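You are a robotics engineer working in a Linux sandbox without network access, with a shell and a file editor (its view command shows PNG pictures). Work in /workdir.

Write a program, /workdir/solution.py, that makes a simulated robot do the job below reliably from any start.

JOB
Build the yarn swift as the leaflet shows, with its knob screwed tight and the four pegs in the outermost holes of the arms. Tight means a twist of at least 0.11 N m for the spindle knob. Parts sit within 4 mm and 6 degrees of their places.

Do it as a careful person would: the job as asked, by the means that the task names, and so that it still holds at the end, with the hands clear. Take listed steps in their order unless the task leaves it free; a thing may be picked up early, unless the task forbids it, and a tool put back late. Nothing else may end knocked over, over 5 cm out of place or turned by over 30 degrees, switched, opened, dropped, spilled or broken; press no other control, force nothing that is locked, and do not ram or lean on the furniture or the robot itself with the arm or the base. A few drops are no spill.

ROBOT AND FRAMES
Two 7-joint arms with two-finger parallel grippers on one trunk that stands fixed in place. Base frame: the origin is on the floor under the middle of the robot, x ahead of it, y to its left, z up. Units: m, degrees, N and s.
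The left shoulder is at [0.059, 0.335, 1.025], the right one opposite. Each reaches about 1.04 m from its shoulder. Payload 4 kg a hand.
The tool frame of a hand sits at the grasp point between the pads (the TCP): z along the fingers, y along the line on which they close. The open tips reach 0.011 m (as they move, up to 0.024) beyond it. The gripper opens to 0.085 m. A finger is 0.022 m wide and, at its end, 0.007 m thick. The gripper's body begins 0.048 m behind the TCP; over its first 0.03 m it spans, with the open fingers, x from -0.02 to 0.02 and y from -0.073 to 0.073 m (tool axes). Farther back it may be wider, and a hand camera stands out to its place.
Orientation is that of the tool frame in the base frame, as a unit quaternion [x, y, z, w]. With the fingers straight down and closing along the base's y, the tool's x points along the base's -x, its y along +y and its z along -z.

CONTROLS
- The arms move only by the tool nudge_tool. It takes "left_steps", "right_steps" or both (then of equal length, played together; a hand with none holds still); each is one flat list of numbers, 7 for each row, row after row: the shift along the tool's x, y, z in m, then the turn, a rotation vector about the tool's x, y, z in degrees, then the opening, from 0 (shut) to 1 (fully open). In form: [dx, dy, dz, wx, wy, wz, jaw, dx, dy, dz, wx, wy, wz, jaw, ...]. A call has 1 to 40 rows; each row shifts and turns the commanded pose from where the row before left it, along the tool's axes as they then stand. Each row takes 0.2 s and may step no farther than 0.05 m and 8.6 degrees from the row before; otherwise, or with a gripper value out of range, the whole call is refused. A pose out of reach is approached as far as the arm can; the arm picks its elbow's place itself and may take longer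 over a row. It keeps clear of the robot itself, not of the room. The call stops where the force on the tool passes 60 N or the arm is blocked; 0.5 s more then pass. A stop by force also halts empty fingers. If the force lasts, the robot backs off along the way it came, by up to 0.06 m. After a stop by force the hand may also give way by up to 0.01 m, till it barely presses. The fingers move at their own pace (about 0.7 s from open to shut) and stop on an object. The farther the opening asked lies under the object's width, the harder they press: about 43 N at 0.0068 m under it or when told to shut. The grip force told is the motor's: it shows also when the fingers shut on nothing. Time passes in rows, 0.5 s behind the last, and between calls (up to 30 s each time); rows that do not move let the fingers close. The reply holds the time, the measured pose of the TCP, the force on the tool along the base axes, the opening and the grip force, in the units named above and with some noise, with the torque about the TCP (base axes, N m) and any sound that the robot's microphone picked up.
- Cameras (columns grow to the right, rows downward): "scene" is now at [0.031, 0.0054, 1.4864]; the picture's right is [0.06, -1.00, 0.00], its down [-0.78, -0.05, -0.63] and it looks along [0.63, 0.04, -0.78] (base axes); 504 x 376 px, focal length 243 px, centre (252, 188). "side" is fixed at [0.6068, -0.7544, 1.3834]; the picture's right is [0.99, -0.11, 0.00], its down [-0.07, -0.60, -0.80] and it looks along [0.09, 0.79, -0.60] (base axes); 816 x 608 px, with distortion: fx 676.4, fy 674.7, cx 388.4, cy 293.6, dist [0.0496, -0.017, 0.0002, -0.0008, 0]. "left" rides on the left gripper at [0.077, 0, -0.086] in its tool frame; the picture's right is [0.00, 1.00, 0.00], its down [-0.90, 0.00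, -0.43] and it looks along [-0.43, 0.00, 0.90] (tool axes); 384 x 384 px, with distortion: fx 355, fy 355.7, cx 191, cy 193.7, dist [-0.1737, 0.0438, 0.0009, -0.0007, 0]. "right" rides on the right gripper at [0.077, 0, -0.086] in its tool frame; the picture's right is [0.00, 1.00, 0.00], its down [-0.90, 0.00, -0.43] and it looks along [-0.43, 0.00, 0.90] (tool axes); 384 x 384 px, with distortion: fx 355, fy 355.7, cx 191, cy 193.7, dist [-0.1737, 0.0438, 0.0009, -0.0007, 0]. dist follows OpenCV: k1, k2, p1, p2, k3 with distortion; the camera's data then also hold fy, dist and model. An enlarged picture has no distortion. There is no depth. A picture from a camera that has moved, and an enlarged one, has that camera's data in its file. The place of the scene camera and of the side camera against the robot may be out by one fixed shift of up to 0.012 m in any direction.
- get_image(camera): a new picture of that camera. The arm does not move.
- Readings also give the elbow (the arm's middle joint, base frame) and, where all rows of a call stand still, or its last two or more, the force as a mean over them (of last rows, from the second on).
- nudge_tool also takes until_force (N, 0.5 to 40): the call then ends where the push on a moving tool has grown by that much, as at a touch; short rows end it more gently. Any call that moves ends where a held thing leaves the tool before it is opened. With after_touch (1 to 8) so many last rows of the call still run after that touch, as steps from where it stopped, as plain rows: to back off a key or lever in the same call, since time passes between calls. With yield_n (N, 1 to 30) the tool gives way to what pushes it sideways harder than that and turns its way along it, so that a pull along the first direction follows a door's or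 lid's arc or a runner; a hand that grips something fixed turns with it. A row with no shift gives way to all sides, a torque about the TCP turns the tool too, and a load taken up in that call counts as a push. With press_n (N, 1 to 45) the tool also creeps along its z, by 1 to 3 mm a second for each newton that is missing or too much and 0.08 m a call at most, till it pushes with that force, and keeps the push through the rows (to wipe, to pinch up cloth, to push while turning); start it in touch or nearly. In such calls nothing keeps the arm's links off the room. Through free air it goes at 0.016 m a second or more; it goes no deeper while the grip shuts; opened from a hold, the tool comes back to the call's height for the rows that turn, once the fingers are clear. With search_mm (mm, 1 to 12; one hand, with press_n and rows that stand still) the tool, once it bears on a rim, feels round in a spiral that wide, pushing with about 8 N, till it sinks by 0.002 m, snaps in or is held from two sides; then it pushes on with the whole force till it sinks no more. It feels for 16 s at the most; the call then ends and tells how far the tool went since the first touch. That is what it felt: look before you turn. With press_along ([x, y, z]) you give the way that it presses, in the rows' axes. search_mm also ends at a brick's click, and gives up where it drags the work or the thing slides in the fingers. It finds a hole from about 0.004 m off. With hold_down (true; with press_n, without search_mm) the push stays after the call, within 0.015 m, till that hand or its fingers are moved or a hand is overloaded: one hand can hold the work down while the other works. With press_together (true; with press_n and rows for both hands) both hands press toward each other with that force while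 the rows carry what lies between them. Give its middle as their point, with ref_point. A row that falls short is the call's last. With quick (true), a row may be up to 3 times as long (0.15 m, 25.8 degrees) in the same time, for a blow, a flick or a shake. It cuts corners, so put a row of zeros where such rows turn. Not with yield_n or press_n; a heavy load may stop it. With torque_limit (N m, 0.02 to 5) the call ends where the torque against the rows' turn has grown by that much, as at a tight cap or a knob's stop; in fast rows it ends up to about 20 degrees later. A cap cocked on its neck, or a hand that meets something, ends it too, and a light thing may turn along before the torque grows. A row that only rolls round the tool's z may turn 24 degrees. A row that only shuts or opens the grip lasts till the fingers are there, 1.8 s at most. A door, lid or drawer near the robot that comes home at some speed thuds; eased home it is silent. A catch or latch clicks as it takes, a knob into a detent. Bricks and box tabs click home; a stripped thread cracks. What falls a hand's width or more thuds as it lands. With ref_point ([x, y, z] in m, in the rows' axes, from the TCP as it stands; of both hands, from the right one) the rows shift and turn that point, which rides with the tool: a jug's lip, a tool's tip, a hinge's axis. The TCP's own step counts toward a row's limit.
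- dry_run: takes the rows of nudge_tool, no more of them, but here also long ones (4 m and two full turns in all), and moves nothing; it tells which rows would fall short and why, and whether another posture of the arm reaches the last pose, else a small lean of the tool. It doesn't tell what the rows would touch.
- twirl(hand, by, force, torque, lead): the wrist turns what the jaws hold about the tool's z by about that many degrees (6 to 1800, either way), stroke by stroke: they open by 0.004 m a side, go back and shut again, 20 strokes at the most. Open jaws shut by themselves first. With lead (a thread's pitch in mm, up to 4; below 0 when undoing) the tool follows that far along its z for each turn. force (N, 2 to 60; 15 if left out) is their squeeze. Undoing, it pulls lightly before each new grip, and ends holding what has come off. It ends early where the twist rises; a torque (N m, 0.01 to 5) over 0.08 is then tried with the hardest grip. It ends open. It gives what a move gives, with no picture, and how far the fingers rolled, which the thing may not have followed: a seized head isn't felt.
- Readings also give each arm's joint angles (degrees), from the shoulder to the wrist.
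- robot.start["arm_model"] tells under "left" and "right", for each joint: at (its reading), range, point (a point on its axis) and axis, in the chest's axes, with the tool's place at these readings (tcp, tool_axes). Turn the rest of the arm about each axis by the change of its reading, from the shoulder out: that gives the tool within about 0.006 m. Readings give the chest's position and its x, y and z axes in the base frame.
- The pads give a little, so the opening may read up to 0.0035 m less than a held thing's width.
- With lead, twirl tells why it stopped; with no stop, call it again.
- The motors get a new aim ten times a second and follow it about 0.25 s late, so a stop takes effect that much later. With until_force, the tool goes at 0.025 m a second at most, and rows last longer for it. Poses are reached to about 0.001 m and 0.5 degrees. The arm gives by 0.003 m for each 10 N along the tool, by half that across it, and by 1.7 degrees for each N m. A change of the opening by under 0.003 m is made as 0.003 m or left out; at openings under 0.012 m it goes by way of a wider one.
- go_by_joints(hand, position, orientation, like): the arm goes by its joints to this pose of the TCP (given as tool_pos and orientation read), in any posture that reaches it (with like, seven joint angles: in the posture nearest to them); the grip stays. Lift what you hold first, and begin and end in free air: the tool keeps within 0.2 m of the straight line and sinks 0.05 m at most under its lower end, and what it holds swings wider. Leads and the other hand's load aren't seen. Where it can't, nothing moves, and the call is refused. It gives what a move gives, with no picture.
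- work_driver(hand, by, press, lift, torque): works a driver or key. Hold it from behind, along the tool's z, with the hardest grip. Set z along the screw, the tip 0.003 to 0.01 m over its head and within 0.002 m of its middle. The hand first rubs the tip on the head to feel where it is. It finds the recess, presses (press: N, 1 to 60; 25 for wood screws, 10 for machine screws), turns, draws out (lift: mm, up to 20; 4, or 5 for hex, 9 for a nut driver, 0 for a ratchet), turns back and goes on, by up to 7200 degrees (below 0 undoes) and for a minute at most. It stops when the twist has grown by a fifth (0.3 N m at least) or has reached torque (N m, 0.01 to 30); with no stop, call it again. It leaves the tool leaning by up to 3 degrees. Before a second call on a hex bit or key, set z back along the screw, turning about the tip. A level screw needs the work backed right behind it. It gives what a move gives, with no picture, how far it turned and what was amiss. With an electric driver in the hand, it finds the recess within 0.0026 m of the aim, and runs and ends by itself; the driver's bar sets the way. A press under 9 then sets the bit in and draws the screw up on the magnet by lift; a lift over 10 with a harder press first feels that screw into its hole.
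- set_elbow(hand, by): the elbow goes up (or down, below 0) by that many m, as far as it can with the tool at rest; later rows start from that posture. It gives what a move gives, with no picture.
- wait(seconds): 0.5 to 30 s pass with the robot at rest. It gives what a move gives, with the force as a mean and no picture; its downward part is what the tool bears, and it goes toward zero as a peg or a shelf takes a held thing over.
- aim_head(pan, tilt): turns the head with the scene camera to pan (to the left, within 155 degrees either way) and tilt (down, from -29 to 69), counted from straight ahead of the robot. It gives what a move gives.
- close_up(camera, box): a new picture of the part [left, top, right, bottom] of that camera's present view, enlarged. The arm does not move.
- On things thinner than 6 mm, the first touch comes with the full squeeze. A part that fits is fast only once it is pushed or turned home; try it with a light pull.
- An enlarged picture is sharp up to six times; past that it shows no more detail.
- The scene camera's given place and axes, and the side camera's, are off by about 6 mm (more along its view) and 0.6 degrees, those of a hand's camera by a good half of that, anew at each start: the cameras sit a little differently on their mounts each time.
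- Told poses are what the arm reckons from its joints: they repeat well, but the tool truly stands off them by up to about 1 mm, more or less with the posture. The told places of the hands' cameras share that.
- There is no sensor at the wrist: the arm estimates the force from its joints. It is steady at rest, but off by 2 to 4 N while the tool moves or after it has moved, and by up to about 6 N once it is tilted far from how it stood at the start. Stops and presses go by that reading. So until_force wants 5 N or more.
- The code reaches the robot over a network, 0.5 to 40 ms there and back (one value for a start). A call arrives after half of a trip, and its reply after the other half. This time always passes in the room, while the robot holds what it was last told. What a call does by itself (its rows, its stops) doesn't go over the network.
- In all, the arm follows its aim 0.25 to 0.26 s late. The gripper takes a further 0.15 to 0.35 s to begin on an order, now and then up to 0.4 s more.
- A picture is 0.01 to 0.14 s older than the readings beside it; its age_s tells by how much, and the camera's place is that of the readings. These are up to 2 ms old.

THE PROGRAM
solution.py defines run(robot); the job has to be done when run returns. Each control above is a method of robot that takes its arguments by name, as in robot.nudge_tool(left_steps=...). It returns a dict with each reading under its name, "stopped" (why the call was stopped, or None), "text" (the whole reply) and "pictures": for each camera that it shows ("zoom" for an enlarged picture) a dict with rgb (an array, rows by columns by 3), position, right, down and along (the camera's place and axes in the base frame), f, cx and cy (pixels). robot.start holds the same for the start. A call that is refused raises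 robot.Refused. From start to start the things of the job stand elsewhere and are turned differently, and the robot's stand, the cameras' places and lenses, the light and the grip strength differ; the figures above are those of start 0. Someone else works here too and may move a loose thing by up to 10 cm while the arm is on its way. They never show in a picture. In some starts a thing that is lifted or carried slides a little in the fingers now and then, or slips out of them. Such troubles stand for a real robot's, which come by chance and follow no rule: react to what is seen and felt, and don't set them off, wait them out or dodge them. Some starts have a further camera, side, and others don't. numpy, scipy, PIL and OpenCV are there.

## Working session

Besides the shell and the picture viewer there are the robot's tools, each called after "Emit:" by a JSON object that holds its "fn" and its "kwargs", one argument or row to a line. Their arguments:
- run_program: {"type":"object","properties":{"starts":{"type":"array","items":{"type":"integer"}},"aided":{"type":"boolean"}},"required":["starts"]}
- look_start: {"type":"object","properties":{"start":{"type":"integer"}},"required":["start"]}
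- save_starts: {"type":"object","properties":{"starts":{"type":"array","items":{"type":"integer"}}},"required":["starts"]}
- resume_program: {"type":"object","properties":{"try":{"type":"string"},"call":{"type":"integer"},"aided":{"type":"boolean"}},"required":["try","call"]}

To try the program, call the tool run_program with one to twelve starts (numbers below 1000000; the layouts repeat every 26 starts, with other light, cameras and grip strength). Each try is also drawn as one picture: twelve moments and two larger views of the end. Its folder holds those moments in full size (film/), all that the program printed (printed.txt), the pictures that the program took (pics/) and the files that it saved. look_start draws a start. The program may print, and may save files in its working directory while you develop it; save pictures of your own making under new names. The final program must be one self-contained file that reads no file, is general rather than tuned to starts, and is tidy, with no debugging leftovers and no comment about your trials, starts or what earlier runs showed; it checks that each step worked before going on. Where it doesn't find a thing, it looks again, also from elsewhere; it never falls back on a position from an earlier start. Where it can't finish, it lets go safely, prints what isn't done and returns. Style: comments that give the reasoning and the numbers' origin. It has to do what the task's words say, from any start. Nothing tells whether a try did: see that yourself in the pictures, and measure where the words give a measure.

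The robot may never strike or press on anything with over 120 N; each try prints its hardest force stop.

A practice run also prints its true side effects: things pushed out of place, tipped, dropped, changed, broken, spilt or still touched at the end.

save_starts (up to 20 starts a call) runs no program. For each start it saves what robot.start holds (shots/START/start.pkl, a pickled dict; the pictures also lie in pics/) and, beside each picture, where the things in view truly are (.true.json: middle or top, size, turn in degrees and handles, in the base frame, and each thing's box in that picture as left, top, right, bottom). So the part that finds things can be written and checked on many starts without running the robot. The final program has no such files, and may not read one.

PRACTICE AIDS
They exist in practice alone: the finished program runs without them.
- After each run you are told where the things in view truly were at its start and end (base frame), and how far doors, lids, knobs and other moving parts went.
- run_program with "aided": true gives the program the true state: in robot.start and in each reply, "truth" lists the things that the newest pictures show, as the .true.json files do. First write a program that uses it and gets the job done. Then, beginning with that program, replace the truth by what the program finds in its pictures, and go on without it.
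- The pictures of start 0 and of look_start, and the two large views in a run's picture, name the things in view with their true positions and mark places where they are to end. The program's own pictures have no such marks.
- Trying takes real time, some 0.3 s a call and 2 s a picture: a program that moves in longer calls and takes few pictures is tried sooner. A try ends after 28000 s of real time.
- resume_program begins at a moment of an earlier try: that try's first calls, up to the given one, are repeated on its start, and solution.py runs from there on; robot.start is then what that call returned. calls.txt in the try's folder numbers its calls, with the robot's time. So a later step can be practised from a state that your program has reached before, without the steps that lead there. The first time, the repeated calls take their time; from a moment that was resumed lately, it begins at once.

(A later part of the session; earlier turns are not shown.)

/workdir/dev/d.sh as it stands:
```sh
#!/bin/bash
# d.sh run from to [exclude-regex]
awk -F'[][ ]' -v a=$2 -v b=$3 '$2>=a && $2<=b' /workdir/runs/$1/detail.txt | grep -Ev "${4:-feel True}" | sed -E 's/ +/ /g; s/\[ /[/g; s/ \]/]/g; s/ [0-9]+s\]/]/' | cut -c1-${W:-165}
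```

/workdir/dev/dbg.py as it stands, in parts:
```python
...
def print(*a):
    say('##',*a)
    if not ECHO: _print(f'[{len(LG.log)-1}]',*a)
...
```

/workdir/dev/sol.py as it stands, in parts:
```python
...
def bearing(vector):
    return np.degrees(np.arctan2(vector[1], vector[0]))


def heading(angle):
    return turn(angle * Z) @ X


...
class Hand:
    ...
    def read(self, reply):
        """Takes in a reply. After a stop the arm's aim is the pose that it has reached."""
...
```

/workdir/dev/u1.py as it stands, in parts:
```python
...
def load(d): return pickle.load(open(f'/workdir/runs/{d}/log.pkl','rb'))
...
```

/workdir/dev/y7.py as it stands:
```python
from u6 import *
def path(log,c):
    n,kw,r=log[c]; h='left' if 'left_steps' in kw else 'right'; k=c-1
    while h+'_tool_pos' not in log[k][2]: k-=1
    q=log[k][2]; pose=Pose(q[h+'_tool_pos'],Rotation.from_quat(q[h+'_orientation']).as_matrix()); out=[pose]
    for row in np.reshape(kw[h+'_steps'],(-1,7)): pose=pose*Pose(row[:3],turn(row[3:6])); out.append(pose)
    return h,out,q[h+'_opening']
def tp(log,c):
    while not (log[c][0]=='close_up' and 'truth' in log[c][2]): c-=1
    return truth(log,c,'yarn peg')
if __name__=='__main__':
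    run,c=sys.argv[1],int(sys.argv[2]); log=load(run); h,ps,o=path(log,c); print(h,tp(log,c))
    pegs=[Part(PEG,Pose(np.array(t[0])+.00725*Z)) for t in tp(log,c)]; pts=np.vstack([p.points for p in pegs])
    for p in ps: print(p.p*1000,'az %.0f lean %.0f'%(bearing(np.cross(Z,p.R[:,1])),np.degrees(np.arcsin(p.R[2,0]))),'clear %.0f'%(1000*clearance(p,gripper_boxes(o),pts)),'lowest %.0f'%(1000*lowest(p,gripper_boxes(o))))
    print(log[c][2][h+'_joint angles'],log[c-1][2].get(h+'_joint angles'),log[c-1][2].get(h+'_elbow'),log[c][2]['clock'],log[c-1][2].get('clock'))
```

View /workdir/pics/m.png

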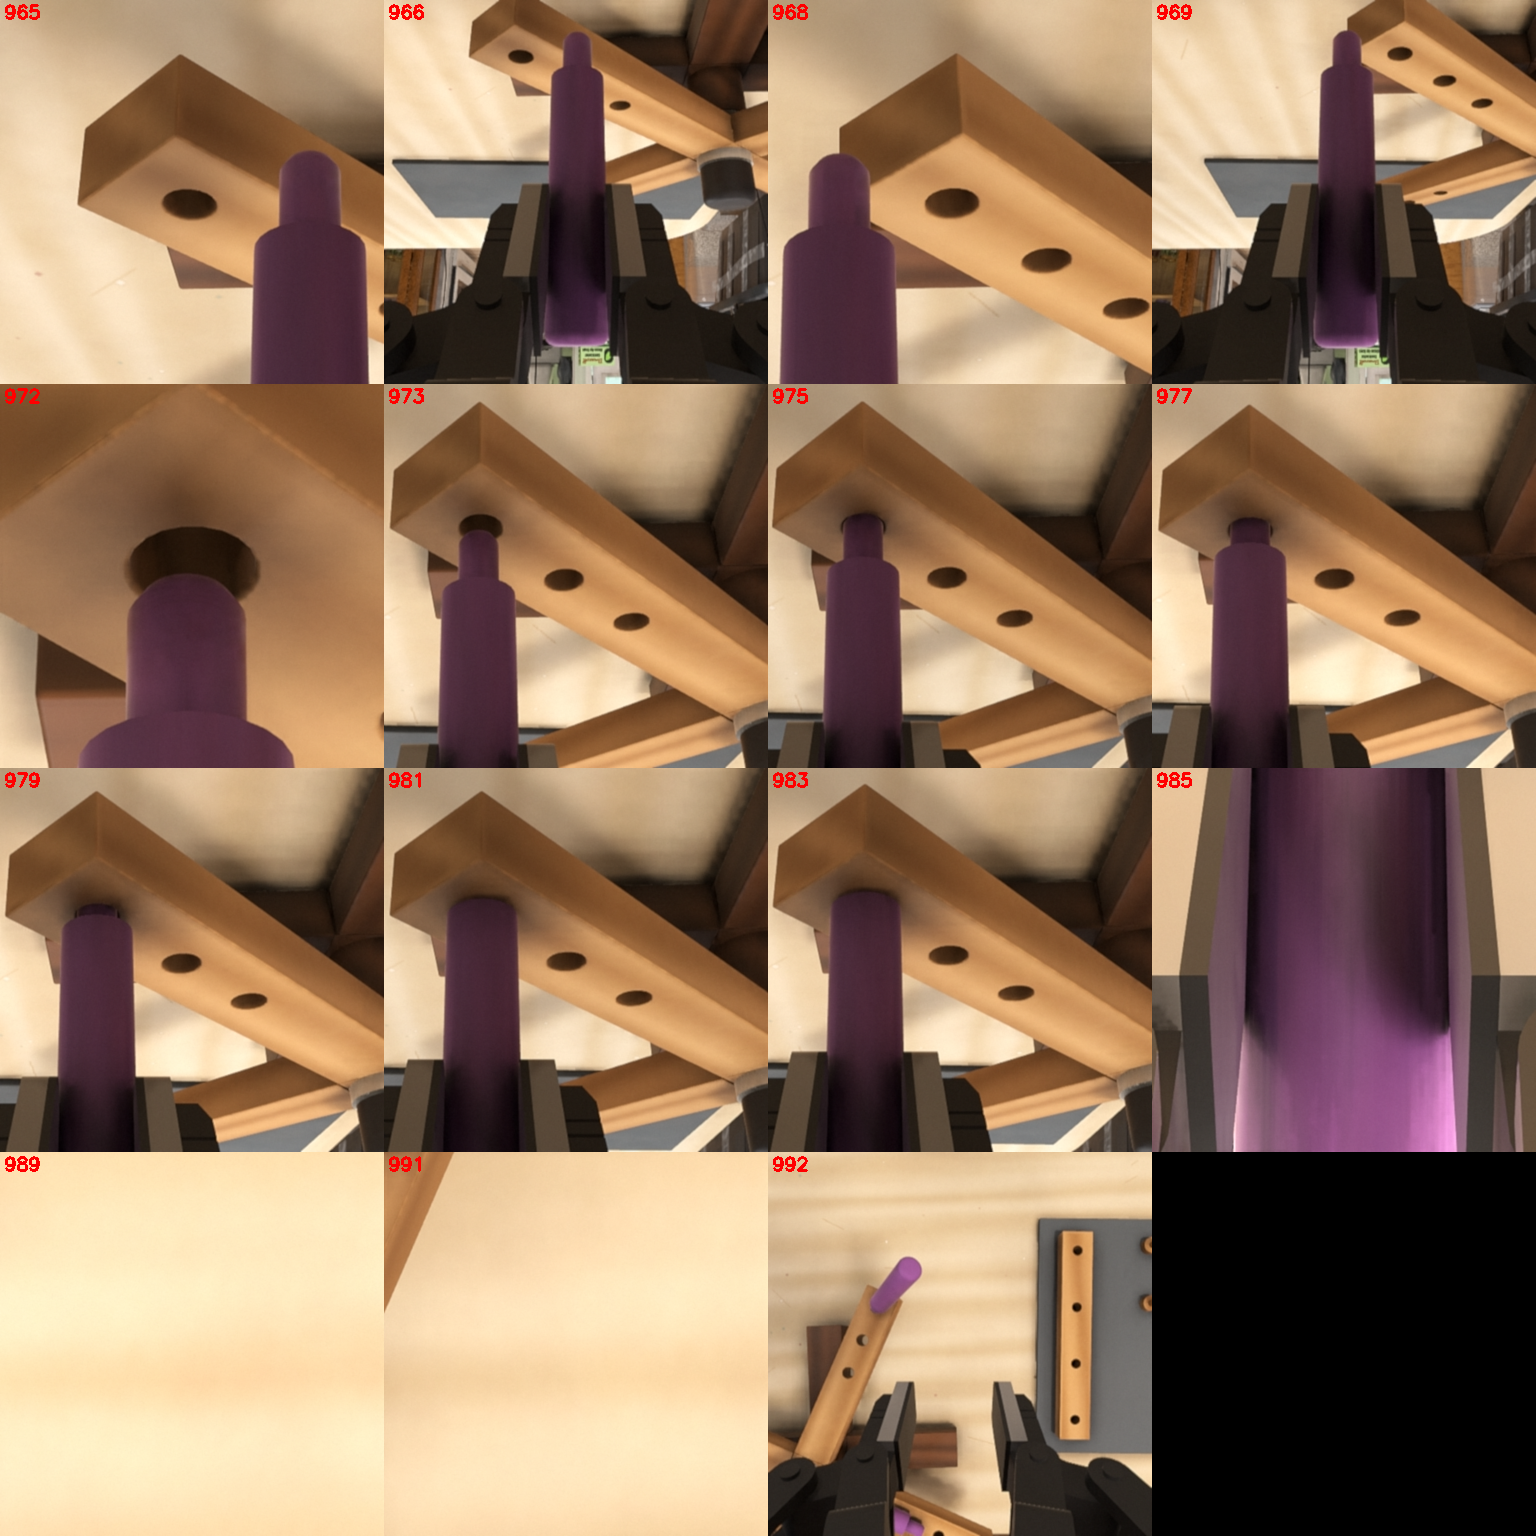

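```bash
cd /workdir; cat > dev/z1.py <<'E'
from u1 import *
import glob,os,re
for d in sorted(glob.glob('/workdir/runs/04[0-5]_start*')+glob.glob('/workdir/runs/03[5-9]_start*')):
    if not os.path.exists(d+'/detail.txt'): continue
    L=open(d+'/detail.txt').read().split('\n'); run=os.path.basename(d); log=None
    for i,l in enumerate(L):
        m=re.match(r'\[(\d+) .*release at \[(.*)\] (\d+)',l)
        if not m: continue
        p=[float(x) for x in m[2].split(',')]
        if p[2]<.83: continue
        log=log or load(run); c=int(m[1]); k=c
        while 'right_tool_pos' not in log[k][2]: k-=1
        h=log[c][1]['camera']; q=log[k][2]; R=Rotation.from_quat(q[h+'_orientation']).as_matrix()
        az=bearing(np.cross(Z,R[:,1])); lean=np.degrees(np.arcsin(R[:,2]@heading(az)))
        snd=[(j-c,log[j][2][kk]) for j in range(c,min(c+7,len(log))) for kk in log[j][2] if 'sound' in kk]
        rocks=[x.split('rocked')[1].split()[0] for x in L[max(0,i-16):i] if 'rocked' in x]
        nxt=[x for x in L[i:i+12] if 'confirm' in x][:1]
        if lean<0 or snd: print(run,c,h,'az %.0f lean %.0f'%(az,lean),p,'tilt',m[3],rocks,snd,nxt and nxt[0][-5:],q[h+'_moment'],log[c+1][2][h+'_moment'])
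E
python3 dev/z1.py
```

```text
037_start25 1705 left az 90 lean -40 [0.754, 0.075, 0.848] tilt 1 ['-0.3', '0.2', '0.2', '0.6', '-0.8', '-3.9'] []  True [-0.62, -0.11, 0.17] [-0.63, -0.1, 0.16]
037_start8 1007 right az -90 lean -37 [0.744, -0.139, 0.848] tilt 3 ['0.5', '-0.2', '-0.0', '-0.5', '0.8'] []  True [-0.25, 0.06, 0.39] [-0.25, 0.04, 0.37]
037_start9 837 right az -90 lean -37 [0.74, -0.139, 0.847] tilt 3 ['-1.1', '-2.5', '-1.1', '0.2', '0.2', '0.5', '-0.3', '-2.7'] []  True [-0.46, 0.26, 0.06] [-0.46, 0.25, 0.06]
044_start40 1418 right az -90 lean -39 [0.636, 0.209, 0.848] tilt 1 ['1.9', '6.9', '-0.1', '-0.2', '-0.2', '-0.2', '-0.0', '2.1'] []  True [-0.09, -0.02, -0.04] [-0.12, -0.01, -0.03]
044_start41 1434 right az -90 lean -39 [0.75, -0.126, 0.849] tilt 1 ['-0.6', '-0.0', '0.2', '0.1', '-1.6'] []  True [0.01, -0.52, -0.41] [0.0, -0.53, -0.41]
044_start45 907 right az -90 lean -40 [0.724, -0.136, 0.849] tilt 0 ['-0.4', '-0.3', '-0.4', '-0.4', '1.4'] []  True [0.04, -0.23, -0.09] [0.04, -0.23, -0.08]
044_start45 1427 right az -90 lean -54 [0.72, -0.137, 0.848] tilt 1 ['-0.4', '0.2', '0.2', '0.1', '2.4'] []  True [-0.26, -0.06, 0.05] [-0.23, -0.05, 0.05]
045_start39 1031 right az -90 lean -38 [0.722, -0.153, 0.849] tilt 1 ['0.6', '-0.1', '-0.1', '0.6', '0.6', '2.9'] []  True [0.2, -0.07, -0.06] [0.21, -0.06, -0.06]
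045_start44 1050 right az -60 lean -42 [0.578, -0.169, 0.848] tilt 3 ['-0.8', '-0.1', '0.0', '0.1', '-1.8'] [] False [-0.07, -0.31, -0.07] [-0.05, -0.3, -0.07]
045_start44 1167 right az -90 lean -39 [0.766, -0.102, 0.848] tilt 1 ['-1.0', '-0.3', '0.0', '0.3', '-1.0', '-4.2'] []  True [0.34, -0.24, 0.07] [0.37, -0.26, 0.08]
045_start44 1486 left az 90 lean -38 [0.63, -0.18, 0.846] tilt 2 ['-0.3', '-0.0', '0.1', '0.0', '1.9'] []  True [0.14, -0.03, 0.21] [0.15, -0.03, 0.19]
045_start48 840 right az -90 lean -39 [0.677, -0.178, 0.849] tilt 1 ['-0.1', '-0.0', '0.1', '0.3', '-2.1'] []  True [-0.02, -0.14, 0.0] [-0.04, -0.15, 0.01]
045_start48 1004 right az -90 lean -37 [0.743, -0.148, 0.848] tilt 3 ['0.2', '-0.6', '0.0', '-0.5', '2.1'] [] False [-0.44, -0.06, 0.01] [-0.44, -0.05, 0.0]
045_start48 1302 right az -75 lean -40 [0.639, -0.199, 0.848] tilt 1 ['0.1', '0.3', '0.0', '-0.1', '1.2'] []  True [-0.49, -0.27, -0.16] [-0.47, -0.28, -0.17]
045_start48 1481 right az -90 lean -37 [0.74, -0.153, 0.849] tilt 3 ['0.0', '-2.0', '-1.4', '0.2', '-2.1'] []  True [-0.33, 0.01, -0.03] [-0.33, 0.01, -0.03]
045_start48 1767 right az -90 lean -38 [0.654, -0.196, 0.849] tilt 2 ['0.6', '3.5', '0.6', '-0.1', '0.1', '-0.1', '0.6', '2.8'] [] False [-0.35, -0.11, -0.19] [-0.36, -0.11, -0.19]
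045_start48 1984 left az 75 lean -37 [0.576, -0.19, 0.848] tilt 2 ['-0.3', '0.2', '0.3', '0.1', '1.8'] [] False [-0.1, 0.16, 0.08] [-0.09, 0.17, 0.08]
045_start48 2387 right az -90 lean -37 [0.748, -0.153, 0.848] tilt 3 ['0.2', '0.2', '0.3', '0.4', '-2.5'] []  True [-0.31, -0.13, -0.22] [-0.34, -0.16, -0.19]
045_start48 3035 right az -90 lean -38 [0.665, -0.163, 0.848] tilt 2 ['0.4', '-2.0', '-6.0', '0.2', '-0.0', '0.1', '0.0', '-1.1'] []  True [-0.27, -0.09, -0.09] [-0.26, -0.09, -0.09]
045_start49 923 right az -90 lean -38 [0.738, -0.144, 0.849] tilt 2 ['0.2', '1.2', '-0.2', '0.3', '0.5', '2.9'] []  True [0.3, 0.23, -0.11] [0.32, 0.23, -0.11]
045_start50 1045 left az 90 lean -39 [0.695, -0.124, 0.847] tilt 2 ['1.6', '5.4', '1.7', '-0.0', '-0.0', '0.1', '0.0', '1.5'] []  True [0.05, -0.08, 0.01] [0.06, -0.06, 0.02]
045_start50 1295 left az 90 lean -34 [0.7, -0.117, 0.849] tilt 3 ['-0.1', '-2.6', '-0.3', '0.1', '0.3', '0.1', '-1.9'] []  True [0.36, -0.17, 0.15] [0.39, -0.16, 0.16]
045_start50 1649 left az 90 lean -39 [0.697, -0.121, 0.848] tilt 1 ['-0.3', '0.4', '0.4', '0.1', '2.6'] []  True [0.31, -0.2, 0.05] [0.29, -0.2, 0.06]
045_start50 4473 right az -60 lean -39 [0.584, -0.17, 0.848] tilt 1 ['0.5', '0.7', '-0.0', '-0.2', '0.9'] []  True [0.59, 0.07, -0.37] [0.54, 0.09, -0.41]
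045_start50 4587 right az -90 lean -40 [0.699, -0.117, 0.848] tilt 0 ['0.2', '0.2', '0.1', '-0.1', '-2.5'] []  True [0.34, 0.33, -0.17] [0.4, 0.34, -0.17]
045_start51 1097 right az -90 lean -39 [0.72, -0.154, 0.847] tilt 1 ['0.6', '-0.4', '-0.2', '0.5', '0.8'] [] False [-0.01, -0.14, 0.15] [-0.01, -0.13, 0.16]
045_start53 985 right az -90 lean -37 [0.698, -0.114, 0.848] tilt 3 ['0.7', '1.0', '0.0', '-0.0', '-0.0', '2.4'] [] False [0.2, -0.11, -0.02] [0.1, -0.09, -0.22]
045_start53 1395 left az 90 lean -39 [0.702, -0.105, 0.848] tilt 1 ['0.0', '-0.3', '0.0', '0.0', '-0.9'] []  True [0.28, 0.07, 0.02] [0.31, 0.07, -0.01]
045_start54 1144 right az -60 lean -38 [0.596, -0.179, 0.848] tilt 2 ['-0.3', '-0.1', '0.2', '0.5', '-1.4'] []  True [-0.41, -0.08, 0.36] [-0.3, -0.11, 0.32]
045_start54 1780 right az -75 lean -39 [0.606, -0.176, 0.849] tilt 1 ['0.5', '2.1', '-0.2', '0.1', '1.7'] []  True [-0.22, 0.11, 0.5] [-0.23, 0.1, 0.51]
045_start56 1086 left az 90 lean -40 [0.667, -0.178, 0.848] tilt 2 ['0.5', '0.1', '0.3', '0.4', '-0.6', '-2.7'] [] False [0.17, 0.34, -0.14] [0.16, 0.35, -0.15]
045_start56 1217 right az -90 lean -39 [0.74, -0.138, 0.848] tilt 1 ['-0.4', '0.1', '0.1', '0.1', '-2.4'] []  True [-0.06, 0.1, 0.19] [-0.09, 0.05, 0.16]
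```

```bash
cd /workdir; for x in "48 1003 1012" "48 1766 1776" "48 1983 1992" "44 1049 1058" "56 1085 1096" "51 1096 1105"; do set -- $x; echo "--- $x"; dev/d.sh 045_start$1 $2 $3 'feel|rocked'; python3 dev/show.py 045_start$1 -l $(($2+1)):$(($2+6)) | cut -c1-140; done
```

```text
--- 48 1003 1012
[1004] release at [0.743, -0.148, 0.848] 3
[1011] inspect peg [754.3 -152.7 859.] tilt 15.0 q 0.00 | err [-34.7 7.3 103.7] tilt 90
[1011] == confirm peg False
[1011] ## peg: it is not on its seat
1004 close_up right 0.0 None None None {'box': [154, 268, 229, 343]}  []
1005 nudge_tool right 1493.7 [0.7441, -0.1647, 0.8664] 0.0326 [-0.5, 2.0, 1.2] {'right_steps': 1}  []
1006 nudge_tool right 1495.2 [0.7439, -0.1652, 0.9157] 0.0326 [-0.7, 2.5, 0.7] {'right_steps': 5}  []
1007 nudge_tool right 1500.3 [0.7078, -0.1228, 0.9719] 0.0326 [0.0, -0.6, 0.5] {'right_steps': 23}  []
1008 close_up right 0.0 None None None {'box': [196, 155, 271, 230]}  []
1009 nudge_tool right 1502.4 [0.7083, -0.1732, 0.9722] 0.0326 [-0.3, 0.0, 1.0] {'right_steps': 8}  []
--- 48 1766 1776
[1767] release at [0.654, -0.196, 0.849] 2
[1774] inspect peg [650.8 -190.7 853.9] tilt 3.7 q 0.00 | err [25.8 9.3 -1.4] tilt 0
[1774] == confirm peg False
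[1774] ## peg: it is not on its seat
1767 close_up right 0.0 None None None {'box': [154, 268, 229, 343]}  []
1768 nudge_tool right 2540.5 [0.6544, -0.2107, 0.8803] 0.0326 [-1.0, 1.4, 0.4] {'right_steps': 1}  []
1769 nudge_tool right 2542.0 [0.6538, -0.2111, 0.93] 0.0326 [0.9, 2.0, 1.7] {'right_steps': 5}  []
1770 nudge_tool right 2547.1 [0.6194, -0.1711, 0.9723] 0.0326 [-1.2, -2.3, 1.3] {'right_steps': 23}  []
1771 close_up right 0.0 None None None {'box': [196, 157, 271, 232]}  []
1772 nudge_tool right 2549.3 [0.6189, -0.221, 0.9719] 0.0326 [-1.2, 1.5, -0.1] {'right_steps': 8}  []
--- 48 1983 1992
[1984] release at [0.576, -0.19, 0.848] 2
[1986] SOUND thud
1984 close_up left 0.0 None None None {'box': [150, 256, 234, 340]}  []
1985 nudge_tool left 2819.6 [0.5788, -0.1763, 0.8816] 0.0326 [-0.7, 0.3, 0.9] {'left_steps': 1}  []
1986 nudge_tool left 2821.1 [0.5791, -0.1764, 0.9311] 0.0326 [-1.7, -0.7, -0.2] {'left_steps': 5}  []
1987 nudge_tool left 2826.6 [0.5799, 0.4, 1.0302] 0.0326 [-1.5, 1.7, 0.3] {'left_steps': 25}  []
1988 go_by_joints left 2833.8 [0.5806, 0.4003, 1.0301] 0.0326 [-3.4, -0.3, 1.1] {'position': [0.58, 0.4, 1.03]}  []
1989 nudge_tool right 2834.9 [0.5801, -0.4001, 1.0304] 0.0851 [-1.3, -1.1, -0.1] {'right_steps': 3}  []
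--- 44 1049 1058
[1050] release at [0.578, -0.169, 0.848] 3
[1053] SOUND thud, thud, thud
[1057] inspect peg [579.4 -175.2 856.3] tilt 13.5 q 0.00 | err [-4.6 -74.2 24.] tilt 90
[1057] == confirm peg False
[1057] ## peg: it is not on its seat
1050 close_up right 0.0 None None None {'box': [148, 247, 222, 321]}  []
1051 nudge_tool right 1574.9 [0.5869, -0.1843, 0.8771] 0.0323 [-1.2, 0.5, -0.5] {'right_steps': 1}  []
1052 nudge_tool right 1576.4 [0.5867, -0.1842, 0.927] 0.0323 [-1.2, 0.0, -0.7] {'right_steps': 5}  []
1053 nudge_tool right 1581.0 [0.5477, -0.1416, 0.9695] 0.0323 [0.9, 2.3, -2.6] {'right_steps': 20}  []
1054 close_up right 0.0 None None None {'box': [194, 156, 269, 231]}  []
1055 nudge_tool right 1583.1 [0.5482, -0.191, 0.9702] 0.0323 [0.7, 2.5, -1.1] {'right_steps': 8}  []
--- 56 1085 1096
[1086] release at [0.667, -0.178, 0.848] 2
[1089] SOUND thud, thud, thud, thud
1086 close_up left 0.0 None None None {'box': [153, 262, 230, 339]}  []
1087 nudge_tool left 1612.6 [0.6671, -0.1602, 0.8793] 0.0323 [0.4, 0.8, 1.1] {'left_steps': 1}  []
1088 nudge_tool left 1614.1 [0.6671, -0.1599, 0.9289] 0.0323 [-1.3, 0.6, 1.1] {'left_steps': 5}  []
1089 nudge_tool left 1619.7 [0.5797, 0.4001, 1.0301] 0.0323 [0.8, -1.3, 0.0] {'left_steps': 25}  []
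1090 nudge_tool right 1620.9 [0.5795, -0.4003, 1.0295] 0.0323 [0.1, 0.6, -0.2] {'right_steps': 3}  []
1091 go_by_joints right 1621.7 [0.5795, -0.4003, 1.0295] 0.0323 [0.1, 0.4, -0.3] {'position': [0.58, -0.4, 1.03]}  []
--- 51 1096 1105
[1097] release at [0.72, -0.154, 0.847] 1
[1099] SOUND thud
[1104] inspect peg [722.2 -152.1 855.8] tilt 3.2 q 0.00 | err [-16.8 -14.1 1.6] tilt 0
[1104] == confirm peg False
[1104] ## peg: it is not on its seat
1097 close_up right 0.0 None None None {'box': [154, 255, 225, 326]}  []
1098 nudge_tool right 1626.7 [0.7203, -0.1688, 0.8783] 0.0316 [-0.5, -0.6, 1.7] {'right_steps': 1}  []
1099 nudge_tool right 1628.2 [0.7198, -0.1692, 0.9279] 0.0316 [1.3, -1.0, -2.0] {'right_steps': 5}  []
1100 nudge_tool right 1633.3 [0.6879, -0.1265, 0.9655] 0.0316 [-1.3, 1.6, -1.8] {'right_steps': 23}  []
1101 close_up right 0.0 None None None {'box': [196, 156, 271, 231]}  []
1102 nudge_tool right 1635.5 [0.6878, -0.1772, 0.9651] 0.0316 [0.0, 1.9, -0.7] {'right_steps': 8}  []
```

```bash
cd /workdir; cat > dev/z2.py <<'E'
from u1 import *
for run,c,ok in [('045_start48',1004,0),('045_start48',1767,0),('045_start48',1984,0),('045_start44',1050,0),('045_start56',1086,0),('045_start51',1097,0),('045_start53',985,0),('045_start48',840,1),('045_start48',1302,1),('045_start48',1481,1),('045_start50',1045,1),('045_start49',923,1),('045_start39',1031,1),('045_start54',1144,1)]:
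    log=load(run); h=log[c][1]['camera']; print(run,c,ok,h)
    for j in (c+1,c+2,c+3):
        r=log[j][2]; print('   ',r[h+'_joint angles'],r[h+'_elbow'],round(r['clock']-log[j-1 if j>c+1 else j-2][2].get('clock',0),1),len(log[j][1].get(h+'_steps',[]))//7,[r[k] for k in r if 'heard' in k])
print(log[0][2]['arm_model']['right']['range'])
E
python3 dev/z2.py
```

```text
045_start48 1004 0 right
    [-3.0, 65.2, -4.0, 41.1, -34.0, 77.0, -79.8] [0.441, -0.3552, 1.202] 1.2 1 []
    [-2.8, 62.7, -3.8, 37.4, -33.7, 82.1, -83.4] [0.433, -0.354, 1.2181] 1.5 5 []
    [23.3, 38.0, 3.2, 71.2, 9.1, 47.5, -26.0] [0.3001, -0.2321, 1.356] 5.1 23 []
045_start48 1767 0 right
    [-19.6, 54.9, -26.8, 68.7, -18.5, 63.2, -78.1] [0.3812, -0.4509, 1.2689] 1.2 1 []
    [-20.0, 51.6, -28.2, 65.8, -17.8, 68.3, -81.7] [0.3661, -0.448, 1.289] 1.5 5 []
    [2.2, 28.3, -26.7, 92.5, 33.1, 42.8, -44.4] [0.2571, -0.3291, 1.3969] 5.1 23 []
045_start48 1984 0 left
    [10.3, 73.3, -67.9, 50.5, -148.4, -61.9, 58.7] [0.4561, 0.267, 1.1521] 1.2 1 []
    [11.3, 70.1, -69.4, 46.8, -149.2, -67.1, 57.6] [0.4479, 0.262, 1.1741] 1.5 5 ['thud']
    [-59.4, 45.6, -92.1, 96.7, -118.3, -67.3, 139.5] [0.201, 0.5908, 1.3239] 5.5 25 []
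045_start44 1050 0 right
    [-0.9, 56.9, 5.9, 61.5, -38.8, 90.0, -44.5] [0.4131, -0.3411, 1.2539] 1.2 1 []
    [-1.0, 53.5, 5.8, 58.9, -38.5, 94.8, -48.1] [0.399, -0.341, 1.2739] 1.5 5 []
    [36.6, 19.4, 12.0, 103.9, 11.3, 34.9, -33.9] [0.1761, -0.2509, 1.4211] 4.6 20 ['thud, thud, thud']
045_start56 1086 0 left
    [20.4, 64.4, -16.4, 44.3, -24.7, 56.6, -104.1] [0.417, 0.203, 1.2081] 1.2 1 []
    [21.0, 61.7, -15.4, 40.6, -24.4, 62.0, -107.6] [0.4071, 0.2029, 1.2259] 1.5 5 []
    [-33.4, 17.1, -30.0, 97.4, 8.4, 43.0, 1.7] [0.1571, 0.4022, 1.4278] 5.6 25 ['thud, thud, thud, thud']
045_start51 1097 0 right
    [-3.1, 60.5, -0.9, 50.4, 140.7, -75.1, 105.5] [0.4249, -0.3551, 1.2321] 1.1 1 []
    [-2.9, 57.7, -0.1, 46.9, 140.9, -80.2, 101.7] [0.4151, -0.3531, 1.2488] 1.5 5 ['thud']
    [34.9, 36.7, 22.5, 77.1, 172.6, -44.5, 164.6] [0.2711, -0.1901, 1.3611] 5.1 23 []
045_start53 985 0 right
    [0.5, 56.7, -2.0, 57.5, -37.8, 69.5, -76.9] [0.4122, -0.3319, 1.2562] 1.1 1 ['thud, thud']
    [0.7, 53.8, -1.5, 54.2, -37.1, 74.6, -80.8] [0.3989, -0.3311, 1.274] 1.5 5 ['thud, thud']
    [29.2, 35.3, 4.1, 76.5, 11.5, 46.4, -32.7] [0.2748, -0.2159, 1.368] 5.1 23 []
045_start48 840 1 right
    [-10.0, 54.9, -9.3, 63.9, -34.2, 68.5, -70.4] [0.398, -0.3949, 1.2671] 1.2 1 []
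    [-9.6, 51.6, -8.9, 61.0, -33.8, 73.5, -74.1] [0.384, -0.3902, 1.2871] 1.5 5 []
    [18.3, 29.2, -4.7, 87.3, 17.3, 41.5, -32.6] [0.2561, -0.271, 1.392] 5.1 23 []
045_start48 1302 1 right
    [-15.9, 60.4, -23.2, 55.7, -18.0, 79.8, -68.1] [0.4089, -0.4352, 1.2349] 1.3 1 []
    [-15.6, 57.2, -23.2, 52.7, -18.8, 85.0, -70.9] [0.3979, -0.43, 1.2551] 1.5 5 []
    [6.1, 25.4, -20.7, 95.9, 29.0, 40.0, -42.3] [0.2379, -0.3169, 1.406] 4.7 21 []
045_start48 1481 1 right
    [-6.9, 66.1, -16.6, 41.0, -22.3, 75.3, -84.2] [0.4399, -0.3819, 1.197] 1.2 1 []
    [-6.5, 63.5, -16.3, 37.2, -22.5, 80.6, -87.3] [0.433, -0.3781, 1.2142] 1.5 5 []
    [15.7, 38.3, -10.6, 71.6, 21.0, 49.1, -33.6] [0.3122, -0.265, 1.3561] 5.1 23 []
045_start50 1045 1 left
    [17.9, 64.8, -7.9, 41.8, -33.1, 63.2, -98.3] [0.424, 0.2179, 1.205] 1.2 1 []
    [18.3, 62.2, -7.1, 38.1, -32.5, 68.4, -102.2] [0.4151, 0.2179, 1.222] 1.5 5 []
    [-22.2, 15.4, -15.2, 97.8, 0.8, 42.7, 8.0] [0.1601, 0.377, 1.431] 5.4 24 []
045_start49 923 1 right
    [-3.3, 63.9, -4.5, 42.6, -35.0, 77.4, -79.7] [0.4369, -0.3572, 1.2112] 1.2 1 []
    [-3.1, 61.5, -4.3, 38.5, -34.7, 82.6, -83.5] [0.4289, -0.3551, 1.2259] 1.5 5 []
    [24.3, 38.5, 3.8, 71.1, 9.2, 47.6, -26.8] [0.301, -0.2269, 1.3541] 5.1 23 []
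045_start39 1031 1 right
    [-21.2, 77.0, -75.0, 46.8, -145.9, -74.7, 72.1] [0.4371, -0.4869, 1.125] 1.3 1 []
    [-20.0, 73.6, -76.4, 43.2, -147.0, -79.6, 70.8] [0.4339, -0.4772, 1.1491] 1.5 5 []
    [-8.1, 54.3, -69.8, 73.4, -108.3, -71.2, 118.5] [0.394, -0.387, 1.275] 5.1 23 []
045_start54 1144 1 right
    [0.2, 57.2, 7.0, 57.8, -36.6, 90.3, -47.1] [0.4142, -0.334, 1.252] 1.1 1 []
    [0.1, 54.1, 6.9, 54.7, -36.3, 95.4, -50.5] [0.4008, -0.335, 1.271] 1.5 5 []
    [33.6, 20.4, 11.6, 101.3, 9.6, 36.1, -30.2] [0.1861, -0.2529, 1.4191] 4.5 20 []
[[-175.0, 175.0], [-126.0, 126.0], [-175.0, 175.0], [2.0, 145.0], [-175.0, 175.0], [-117.0, 117.0], [-175.0, 175.0]]
```

```bash
cd /workdir; for x in "44 1053" "48 1007" "48 1770" "56 1089" "51 1099"; do set -- $x; python3 dev/y7.py 045_start$1 $2 | cut -c1-220 | head -14; done; ls runs/045_start44 | head; ls runs/045_start44/film | head -20
```

```text
right [([0.695, 0.119, 0.848], 59.0, 0), ([0.78, -0.081, 0.846], -38.0, 0), ([0.578, -0.169, 0.848], 17.0, 3), ([0.566, -0.207, 0.748], -58.0, 90)]
[ 586.7 -184.2  927. ] az -60 lean -42 clear 14 lowest 902
[ 586.65 -184.24  948.52] az -60 lean -42 clear 30 lowest 924
[ 586.56 -184.22  969.97] az -60 lean -42 clear 30 lowest 945
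[ 586.56 -184.22  969.97] az -60 lean -42 clear 30 lowest 945
[ 583.63 -180.92  969.97] az -56 lean -37 clear 30 lowest 944
[ 580.53 -177.59  969.98] az -52 lean -32 clear 30 lowest 943
[ 577.63 -174.26  969.94] az -47 lean -27 clear 30 lowest 942
[ 574.55 -170.96  969.92] az -42 lean -22 clear 30 lowest 941
[ 571.6  -167.6   969.96] az -37 lean -17 clear 30 lowest 941
[ 568.66 -164.32  969.93] az -32 lean -11 clear 30 lowest 942
[ 565.62 -161.07  969.96] az -28 lean -6 clear 30 lowest 942
[ 562.69 -157.71  969.95] az -23 lean -0 clear 30 lowest 943
[ 559.65 -154.36  969.97] az -18 lean 5 clear 30 lowest 943
right [([0.527, -0.139, 0.848], -91.0, 0), ([0.731, -0.11, 0.748], 41.0, 90), ([0.536, 0.152, 0.748], 24.0, 90), ([0.743, -0.148, 0.848], 45.0, 3)]
[ 743.9 -165.2  915.7] az -90 lean -37 clear 9 lowest 891
[ 743.81 -165.13  935.7 ] az -90 lean -37 clear 21 lowest 911
[ 743.81 -165.13  935.7 ] az -90 lean -37 clear 21 lowest 911
[ 741.51 -162.49  935.66] az -85 lean -33 clear 21 lowest 909
[ 739.27 -159.9   935.71] az -80 lean -30 clear 20 lowest 908
[ 737.04 -157.22  935.68] az -74 lean -26 clear 20 lowest 907
[ 734.82 -154.6   935.71] az -69 lean -22 clear 21 lowest 907
[ 732.53 -152.07  935.64] az -63 lean -18 clear 20 lowest 906
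[ 730.33 -149.36  935.69] az -57 lean -14 clear 20 lowest 906
[ 728.06 -146.79  935.63] az -51 lean -10 clear 20 lowest 906
[ 725.81 -144.17  935.61] az -45 lean -6 clear 20 lowest 907
[ 723.53 -141.47  935.62] az -39 lean -1 clear 20 lowest 908
[ 721.34 -138.92  935.64] az -33 lean 3 clear 20 lowest 908
right [([0.782, -0.017, 0.848], 55.0, 0), ([0.399, -0.939, 0.008], -124.0, 90), ([0.607, 0.11, 0.847], 169.0, 0), ([0.654, -0.196, 0.849], 165.0, 2)]
[ 653.8 -211.1  930. ] az -90 lean -38 clear 15 lowest 905
[ 653.75 -211.06  951.01] az -90 lean -38 clear 30 lowest 926
[ 653.79 -211.02  972.01] az -90 lean -38 clear 30 lowest 947
[ 653.79 -211.02  972.01] az -90 lean -38 clear 30 lowest 947
[ 651.59 -208.46  971.99] az -85 lean -35 clear 30 lowest 946
[ 649.46 -206.04  972.01] az -80 lean -31 clear 30 lowest 945
[ 647.26 -203.53  971.96] az -74 lean -27 clear 30 lowest 944
[ 645.07 -201.    972.01] az -69 lean -23 clear 30 lowest 943
[ 642.9  -198.53  971.98] az -63 lean -19 clear 30 lowest 943
[ 640.69 -196.    971.93] az -57 lean -15 clear 30 lowest 942
[ 638.47 -193.51  971.9 ] az -51 lean -11 clear 30 lowest 943
[ 636.28 -190.97  971.91] az -45 lean -6 clear 30 lowest 943
[ 634.06 -188.48  971.94] az -39 lean -2 clear 30 lowest 944
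left [([0.602, 0.123, 0.848], 34.0, 0), ([0.786, 0.004, 0.846], 12.0, 0), ([0.731, -0.146, 0.748], -146.0, 90), ([0.667, -0.178, 0.848], -15.0, 2)]
[ 667.1 -159.9  928.9] az 90 lean -40 clear 16 lowest 904
[ 667.09 -159.94  938.91] az 90 lean -40 clear 24 lowest 914
[ 667.09 -159.94  938.91] az 90 lean -40 clear 24 lowest 914
[ 661.92 -126.97  939.09] az 85 lean -36 clear 30 lowest 913
[656.84 -94.09 939.22] az 80 lean -33 clear 30 lowest 912
[651.64 -61.16 939.35] az 75 lean -29 clear 30 lowest 911
[646.52 -28.22 939.46] az 70 lean -25 clear 30 lowest 910
[641.45   4.73 939.66] az 64 lean -21 clear 30 lowest 910
[636.27  37.66 939.76] az 59 lean -17 clear 30 lowest 910
[631.11  70.61 939.92] az 53 lean -13 clear 30 lowest 910
[626.03 103.54 940.09] az 48 lean -9 clear 20 lowest 911
[620.87 136.45 940.23] az 42 lean -5 clear 22 lowest 912
[615.76 169.39 940.33] az 36 lean -1 clear 30 lowest 912
right [([1.334, -1.266, 0.008], 7.0, 90), ([0.539, 0.096, 0.848], 139.0, 0), ([0.914, -0.259, 0.748], -175.0, 90), ([0.72, -0.154, 0.847], 29.0, 1)]
[ 720.3 -168.8  878.3] az -90 lean -39 clear 7 lowest 853
[ 720.27 -168.77  894.95] az -90 lean -39 clear 8 lowest 870
[ 720.13 -168.88  911.61] az -90 lean -39 clear 8 lowest 886
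[ 720.1  -168.85  928.26] az -90 lean -39 clear 15 lowest 903
[ 720.1  -168.85  928.26] az -90 lean -39 clear 15 lowest 903
[ 720.1  -168.85  928.26] az -90 lean -39 clear 15 lowest 903
[-2.9, 57.7, -0.1, 46.9, 140.9, -80.2, 101.7] [-3.1, 60.5, -0.9, 50.4, 140.7, -75.1, 105.5] [0.4249, -0.3551, 1.2321] 1628.2 1626.7
calls.txt
detail.txt
film
film.png
log.pkl
pics
printed.txt
solution.py
states.pkl
00_0s.png
01_77s.png
02_209s.png
03_397s.png
04_765s.png
05_1154s.png
06_1749s.png
07_2390s.png
08_2944s.png
09_3438s.png
10_4227s.png
11_4706s.png
```

```bash
cd /workdir; cp solution.py dev/sol_045_debug.py; sed -n 1090,1100p runs/045_start51/calls.txt; cat > dev/exp1.py <<'E'
import numpy as np, cv2
from scipy.spatial.transform import Rotation
def run(robot):
    H='right'; st=robot.start
    R=Rotation.from_quat(st[H+'_orientation']).as_matrix(); up=R.T@[0,0,1.]
    def show(tag,r):
        p=robot.close_up(camera=H,box=[0,0,384,384]); t=p['truth']; t=t['things'] if isinstance(t,dict) else t
        print(tag,r.get(H+'_tool_pos'),r.get(H+'_opening'),r.get(H+'_force'),[r[k] for k in r if 'heard' in k])
        print('    ',[(x['centre'],x['yaw'],x['tilt']) for x in t if ('peg' in x['name'] and x['centre'][2]>.8 or 'swift arm' in x['name'])])
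    show('start',st)
    j=.032/.085
    show('open',robot.nudge_tool(right_steps=[0]*6+[j]))
    for i in range(10):
        show('up%d'%i,robot.nudge_tool(right_steps=[*map(float,(up*.005).round(4)),0,0,0,j]))
E
cp dev/exp1.py solution.py
```

```text
1090 1621.4 s nudge_tool
1091 1621.4 s close_up
1092 1622.8 s nudge_tool
1093 1622.8 s close_up
1094 1624.4 s nudge_tool
1095 1624.4 s close_up
1096 1625.6 s nudge_tool
1097 1625.6 s close_up
1098 1626.7 s nudge_tool
1099 1628.2 s nudge_tool
1100 1633.3 s nudge_tool
```

Emit:
{"fn": "resume_program", "kwargs": {
  "try": "045_start51",
  "call": 1096,
  "aided": true
}}

```text
start 51: the program ran to its end; ended at 1634 s after 23 calls; force stops 0; side effects: ys peg1 on the floor; picture: runs/046_start51/film.png
truly, at the start (base frame, m): spindle foot middle [0.714, -0.137, 0.789], turned -10.0 degrees; cross foot middle [0.688, 0.168, 0.758], turned 0.0 degrees; spindle spacer middle [0.532, -0.38, 0.755], turned -173.0 degrees; nylon washer middle [0.735, -0.385, 0.757], turned -90.0 degrees; nylon washer middle [0.795, -0.385, 0.757], turned -90.0 degrees; swift arm middle [0.688, 0.236, 0.755], turned 0.0 degrees; swift arm middle [0.689, 0.302, 0.755], turned 0.0 degrees; yarn peg middle [0.615, -0.305, 0.792], turned -90.0 degrees; yarn peg middle [0.672, -0.305, 0.792], turned -90.0 degrees; yarn peg middle [0.729, -0.305, 0.792], turned -90.0 degrees; yarn peg middle [0.786, -0.305, 0.792], turned -90.0 degrees; spindle knob middle [0.607, -0.353, 0.757], turned 177.0 degrees; arm board middle [0.688, 0.236, 0.743], turned -90.0 degrees; peg board middle [0.7, -0.345, 0.751], turned -90.0 degrees
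truly, at the end (base frame, m): spindle foot middle [0.629, -0.028, 0.789], turned 90.0 degrees; cross foot middle [0.629, -0.028, 0.752], turned 0.0 degrees; spindle spacer middle [0.629, -0.028, 0.779], turned -164.0 degrees; nylon washer middle [0.629, -0.028, 0.797], turned -74.0 degrees; nylon washer middle [0.629, -0.028, 0.821], turned 29.0 degrees; swift arm middle [0.629, -0.027, 0.809], turned -140.0 degrees; swift arm middle [0.629, -0.027, 0.809], turned -50.0 degrees; yarn peg middle [1.334, -1.266, 0.008], turned 7.0 degrees; yarn peg middle [0.559, 0.121, 0.752], turned 14.0 degrees; yarn peg middle [0.914, -0.259, 0.748], turned -175.0 degrees; yarn peg middle [0.729, -0.146, 0.848], turned -88.0 degrees; spindle knob middle [0.629, -0.028, 0.836], turned 118.0 degrees; peg board middle [0.7, -0.345, 0.751], turned -90.0 degrees; swift leaflet middle [1.009, -0.074, 0.873], turned -83.0 degrees; arm board middle [0.688, 0.236, 0.743], turned -90.0 degrees
start [0.7204, -0.1687, 0.8784] 0.016 [-0.6, -0.6, 1.6] []
     [([0.629, -0.029, 0.809], -143.0, 0), ([0.629, -0.029, 0.809], -54.0, 180), ([0.539, 0.096, 0.848], 139.0, 0), ([0.72, -0.154, 0.847], 29.0, 1)]
open [0.7204, -0.1687, 0.8784] 0.0316 [-0.6, -0.6, 1.6] []
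     [([0.629, -0.028, 0.809], -142.0, 0), ([0.629, -0.028, 0.809], -51.0, 178), ([0.529, 0.091, 0.854], 116.0, 4), ([0.72, -0.149, 0.846], -6.0, 10)]
up0 [0.72, -0.1693, 0.8835] 0.0316 [0.4, 0.2, -0.6] []
     [([0.629, -0.027, 0.809], -139.0, 0), ([0.629, -0.027, 0.809], -50.0, 180), ([0.532, 0.096, 0.869], 87.0, 6), ([0.727, -0.143, 0.849], -89.0, 5)]
up1 [0.7195, -0.1691, 0.8878] 0.0316 [1.7, -1.1, -1.3] []
     [([0.629, -0.027, 0.809], -140.0, 0), ([0.629, -0.027, 0.809], -50.0, 180), ([0.728, -0.145, 0.849], -88.0, 1)]
up2 [0.7198, -0.1689, 0.8927] 0.0316 [3.5, -0.8, -1.4] []
     [([0.629, -0.027, 0.809], -140.0, 0), ([0.629, -0.027, 0.809], -50.0, 180), ([0.729, -0.146, 0.849], -88.0, 1)]
up3 [0.72, -0.1688, 0.8983] 0.0316 [0.4, -1.4, -1.4] []
     [([0.629, -0.027, 0.809], -140.0, 0), ([0.629, -0.027, 0.809], -50.0, 180), ([0.729, -0.146, 0.849], -88.0, 0)]
up4 [0.7199, -0.1689, 0.9031] 0.0316 [2.2, -0.9, -2.0] []
     [([0.629, -0.027, 0.809], -140.0, 0), ([0.629, -0.027, 0.809], -50.0, 180), ([0.729, -0.146, 0.849], -88.0, 0)]
up5 [0.7196, -0.1689, 0.908] 0.0316 [1.3, -1.8, -3.7] []
     [([0.629, -0.027, 0.809], -140.0, 0), ([0.629, -0.027, 0.809], -50.0, 180), ([0.729, -0.146, 0.848], -88.0, 0)]
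up6 [0.7197, -0.169, 0.9131] 0.0316 [1.6, 0.3, -2.3] []
     [([0.629, -0.027, 0.809], -140.0, 0), ([0.629, -0.027, 0.809], -50.0, 180), ([0.729, -0.146, 0.848], -88.0, 0)]
up7 [0.7195, -0.169, 0.9177] 0.0316 [2.2, -0.1, -1.9] []
     [([0.629, -0.027, 0.809], -140.0, 0), ([0.629, -0.027, 0.809], -50.0, 180), ([0.729, -0.146, 0.848], -88.0, 0)]
up8 [0.7195, -0.169, 0.923] 0.0316 [-0.1, -0.4, -4.1] []
     [([0.629, -0.027, 0.809], -140.0, 0), ([0.629, -0.027, 0.809], -50.0, 180), ([0.729, -0.146, 0.848], -88.0, 0)]
up9 [0.7195, -0.1689, 0.9281] 0.0316 [1.3, -0.7, -1.5] []
     [([0.629, -0.027, 0.809], -140.0, 0), ([0.629, -0.027, 0.809], -50.0, 180), ([0.729, -0.146, 0.848], -88.0, 0)]
```

```bash
cd /workdir; cat > dev/exp1.py <<'E'
import numpy as np, cv2, time
from scipy.spatial.transform import Rotation
def run(robot):
    H='right'; st=robot.start
    R=Rotation.from_quat(st[H+'_orientation']).as_matrix(); up=R.T@[0,0,1.]
    def show(tag,r={}):
        p=robot.close_up(camera=H,box=[0,0,384,384]); t=p['truth']; t=t['things'] if isinstance(t,dict) else t
        print(tag,r.get('clock'),r.get(H+'_opening'),r.get(H+'_grip_force'),[r[k] for k in r if 'heard' in k],[(*[round(1000*v) for v in x['centre']],round(x['yaw']),x['tilt']) for x in t if ('peg' in x['name'] and x['centre'][2]>.8 or 'swift arm' in x['name'])])
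    show('start',st)
    for o in (.012,.0150,.0185,.022,.032):
        show('open %.4f'%o,robot.nudge_tool(right_steps=[0]*6+[o/.085]))
        for i in range(3):
            time.sleep(.1); show('   t')
E
cp dev/exp1.py solution.py
```

```text
(no output)
```

Emit:
{"fn": "resume_program", "kwargs": {
  "try": "045_start51",
  "call": 1096,
  "aided": true
}}

```text
start 51: the program ran to its end; ended at 1633 s after 26 calls; force stops 0; side effects: ys peg1 on the floor; picture: runs/047_start51/film.png
truly, at the start (base frame, m): spindle foot middle [0.714, -0.137, 0.789], turned -10.0 degrees; cross foot middle [0.688, 0.168, 0.758], turned 0.0 degrees; spindle spacer middle [0.532, -0.38, 0.755], turned -173.0 degrees; nylon washer middle [0.735, -0.385, 0.757], turned -90.0 degrees; nylon washer middle [0.795, -0.385, 0.757], turned -90.0 degrees; swift arm middle [0.688, 0.236, 0.755], turned 0.0 degrees; swift arm middle [0.689, 0.302, 0.755], turned 0.0 degrees; yarn peg middle [0.615, -0.305, 0.792], turned -90.0 degrees; yarn peg middle [0.672, -0.305, 0.792], turned -90.0 degrees; yarn peg middle [0.729, -0.305, 0.792], turned -90.0 degrees; yarn peg middle [0.786, -0.305, 0.792], turned -90.0 degrees; spindle knob middle [0.607, -0.353, 0.757], turned 177.0 degrees; arm board middle [0.688, 0.236, 0.743], turned -90.0 degrees; peg board middle [0.7, -0.345, 0.751], turned -90.0 degrees
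truly, at the end (base frame, m): spindle foot middle [0.63, -0.028, 0.789], turned 90.0 degrees; cross foot middle [0.629, -0.029, 0.752], turned 0.0 degrees; spindle spacer middle [0.63, -0.029, 0.779], turned -165.0 degrees; nylon washer middle [0.63, -0.029, 0.797], turned -75.0 degrees; nylon washer middle [0.63, -0.028, 0.821], turned 23.0 degrees; swift arm middle [0.629, -0.029, 0.809], turned -145.0 degrees; swift arm middle [0.629, -0.029, 0.809], turned -54.0 degrees; yarn peg middle [0.536, 0.116, 0.751], turned -165.0 degrees; yarn peg middle [0.914, -0.259, 0.748], turned -175.0 degrees; yarn peg middle [0.72, -0.153, 0.849], turned 51.0 degrees; spindle knob middle [0.63, -0.028, 0.836], turned 118.0 degrees; peg board middle [0.7, -0.345, 0.751], turned -90.0 degrees; swift leaflet middle [1.009, -0.074, 0.873], turned -83.0 degrees; arm board middle [0.688, 0.236, 0.743], turned -90.0 degrees
start 1625.6 0.016 20.9 [] [(629, -29, 809, -143, 0), (629, -29, 809, -54, 180), (539, 96, 848, 139, 0), (720, -154, 847, 29, 1)]
open 0.0120 1626.3 0.016 20.8 [] [(629, -29, 809, -143, 0), (629, -29, 809, -54, 180), (539, 96, 848, 139, 0), (720, -154, 847, 29, 1)]
   t None None None [] [(629, -29, 809, -143, 0), (629, -29, 809, -54, 180), (539, 96, 848, 139, 0), (720, -154, 847, 29, 1)]
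   t None None None [] [(629, -29, 809, -143, 0), (629, -29, 809, -54, 180), (539, 96, 848, 139, 0), (720, -154, 847, 29, 1)]
   t None None None [] [(629, -29, 809, -143, 0), (629, -29, 809, -54, 180), (539, 96, 848, 139, 0), (720, -154, 847, 29, 1)]
open 0.0150 1628.0 0.0155 2.1 ['thud'] [(629, -29, 809, -145, 0), (629, -28, 809, -54, 179), (720, -151, 856, 41, 5)]
   t None None None [] [(629, -29, 809, -145, 0), (629, -29, 809, -54, 180), (720, -151, 856, 41, 5)]
   t None None None [] [(629, -29, 809, -145, 0), (629, -29, 809, -54, 180), (720, -151, 856, 41, 5)]
   t None None None [] [(629, -29, 809, -145, 0), (629, -28, 809, -54, 180), (720, -151, 856, 41, 5)]
open 0.0185 1629.6 0.0183 0.1 [] [(629, -29, 809, -145, 0), (629, -29, 809, -54, 180), (720, -154, 849, 51, 0)]
   t None None None [] [(629, -29, 809, -145, 0), (629, -29, 809, -54, 180), (720, -153, 849, 51, 0)]
   t None None None [] [(629, -29, 809, -145, 0), (629, -29, 809, -54, 180), (720, -154, 849, 51, 0)]
   t None None None [] [(629, -29, 809, -145, 0), (629, -29, 809, -54, 180), (720, -153, 849, 51, 0)]
open 0.0220 1631.2 0.0216 0.1 [] [(629, -29, 809, -145, 0), (629, -29, 809, -54, 180), (720, -153, 849, 51, 0)]
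   t None None None [] [(629, -29, 809, -145, 0), (629, -29, 809, -54, 180), (720, -153, 849, 51, 0)]
   t None None None [] [(629, -29, 809, -145, 0), (629, -29, 809, -54, 180), (720, -153, 849, 51, 0)]
   t None None None [] [(629, -29, 809, -145, 0), (629, -29, 809, -54, 180), (720, -153, 849, 51, 0)]
open 0.0320 1632.7 0.0316 0.0 [] [(629, -29, 809, -145, 0), (629, -29, 809, -54, 180), (720, -153, 849, 51, 0)]
   t None None None [] [(629, -29, 809, -145, 0), (629, -29, 809, -54, 180), (720, -153, 849, 51, 0)]
   t None None None [] [(629, -29, 809, -145, 0), (629, -29, 809, -54, 180), (720, -153, 849, 51, 0)]
   t None None None [] [(629, -29, 809, -145, 0), (629, -29, 809, -54, 180), (720, -153, 849, 51, 0)]
```

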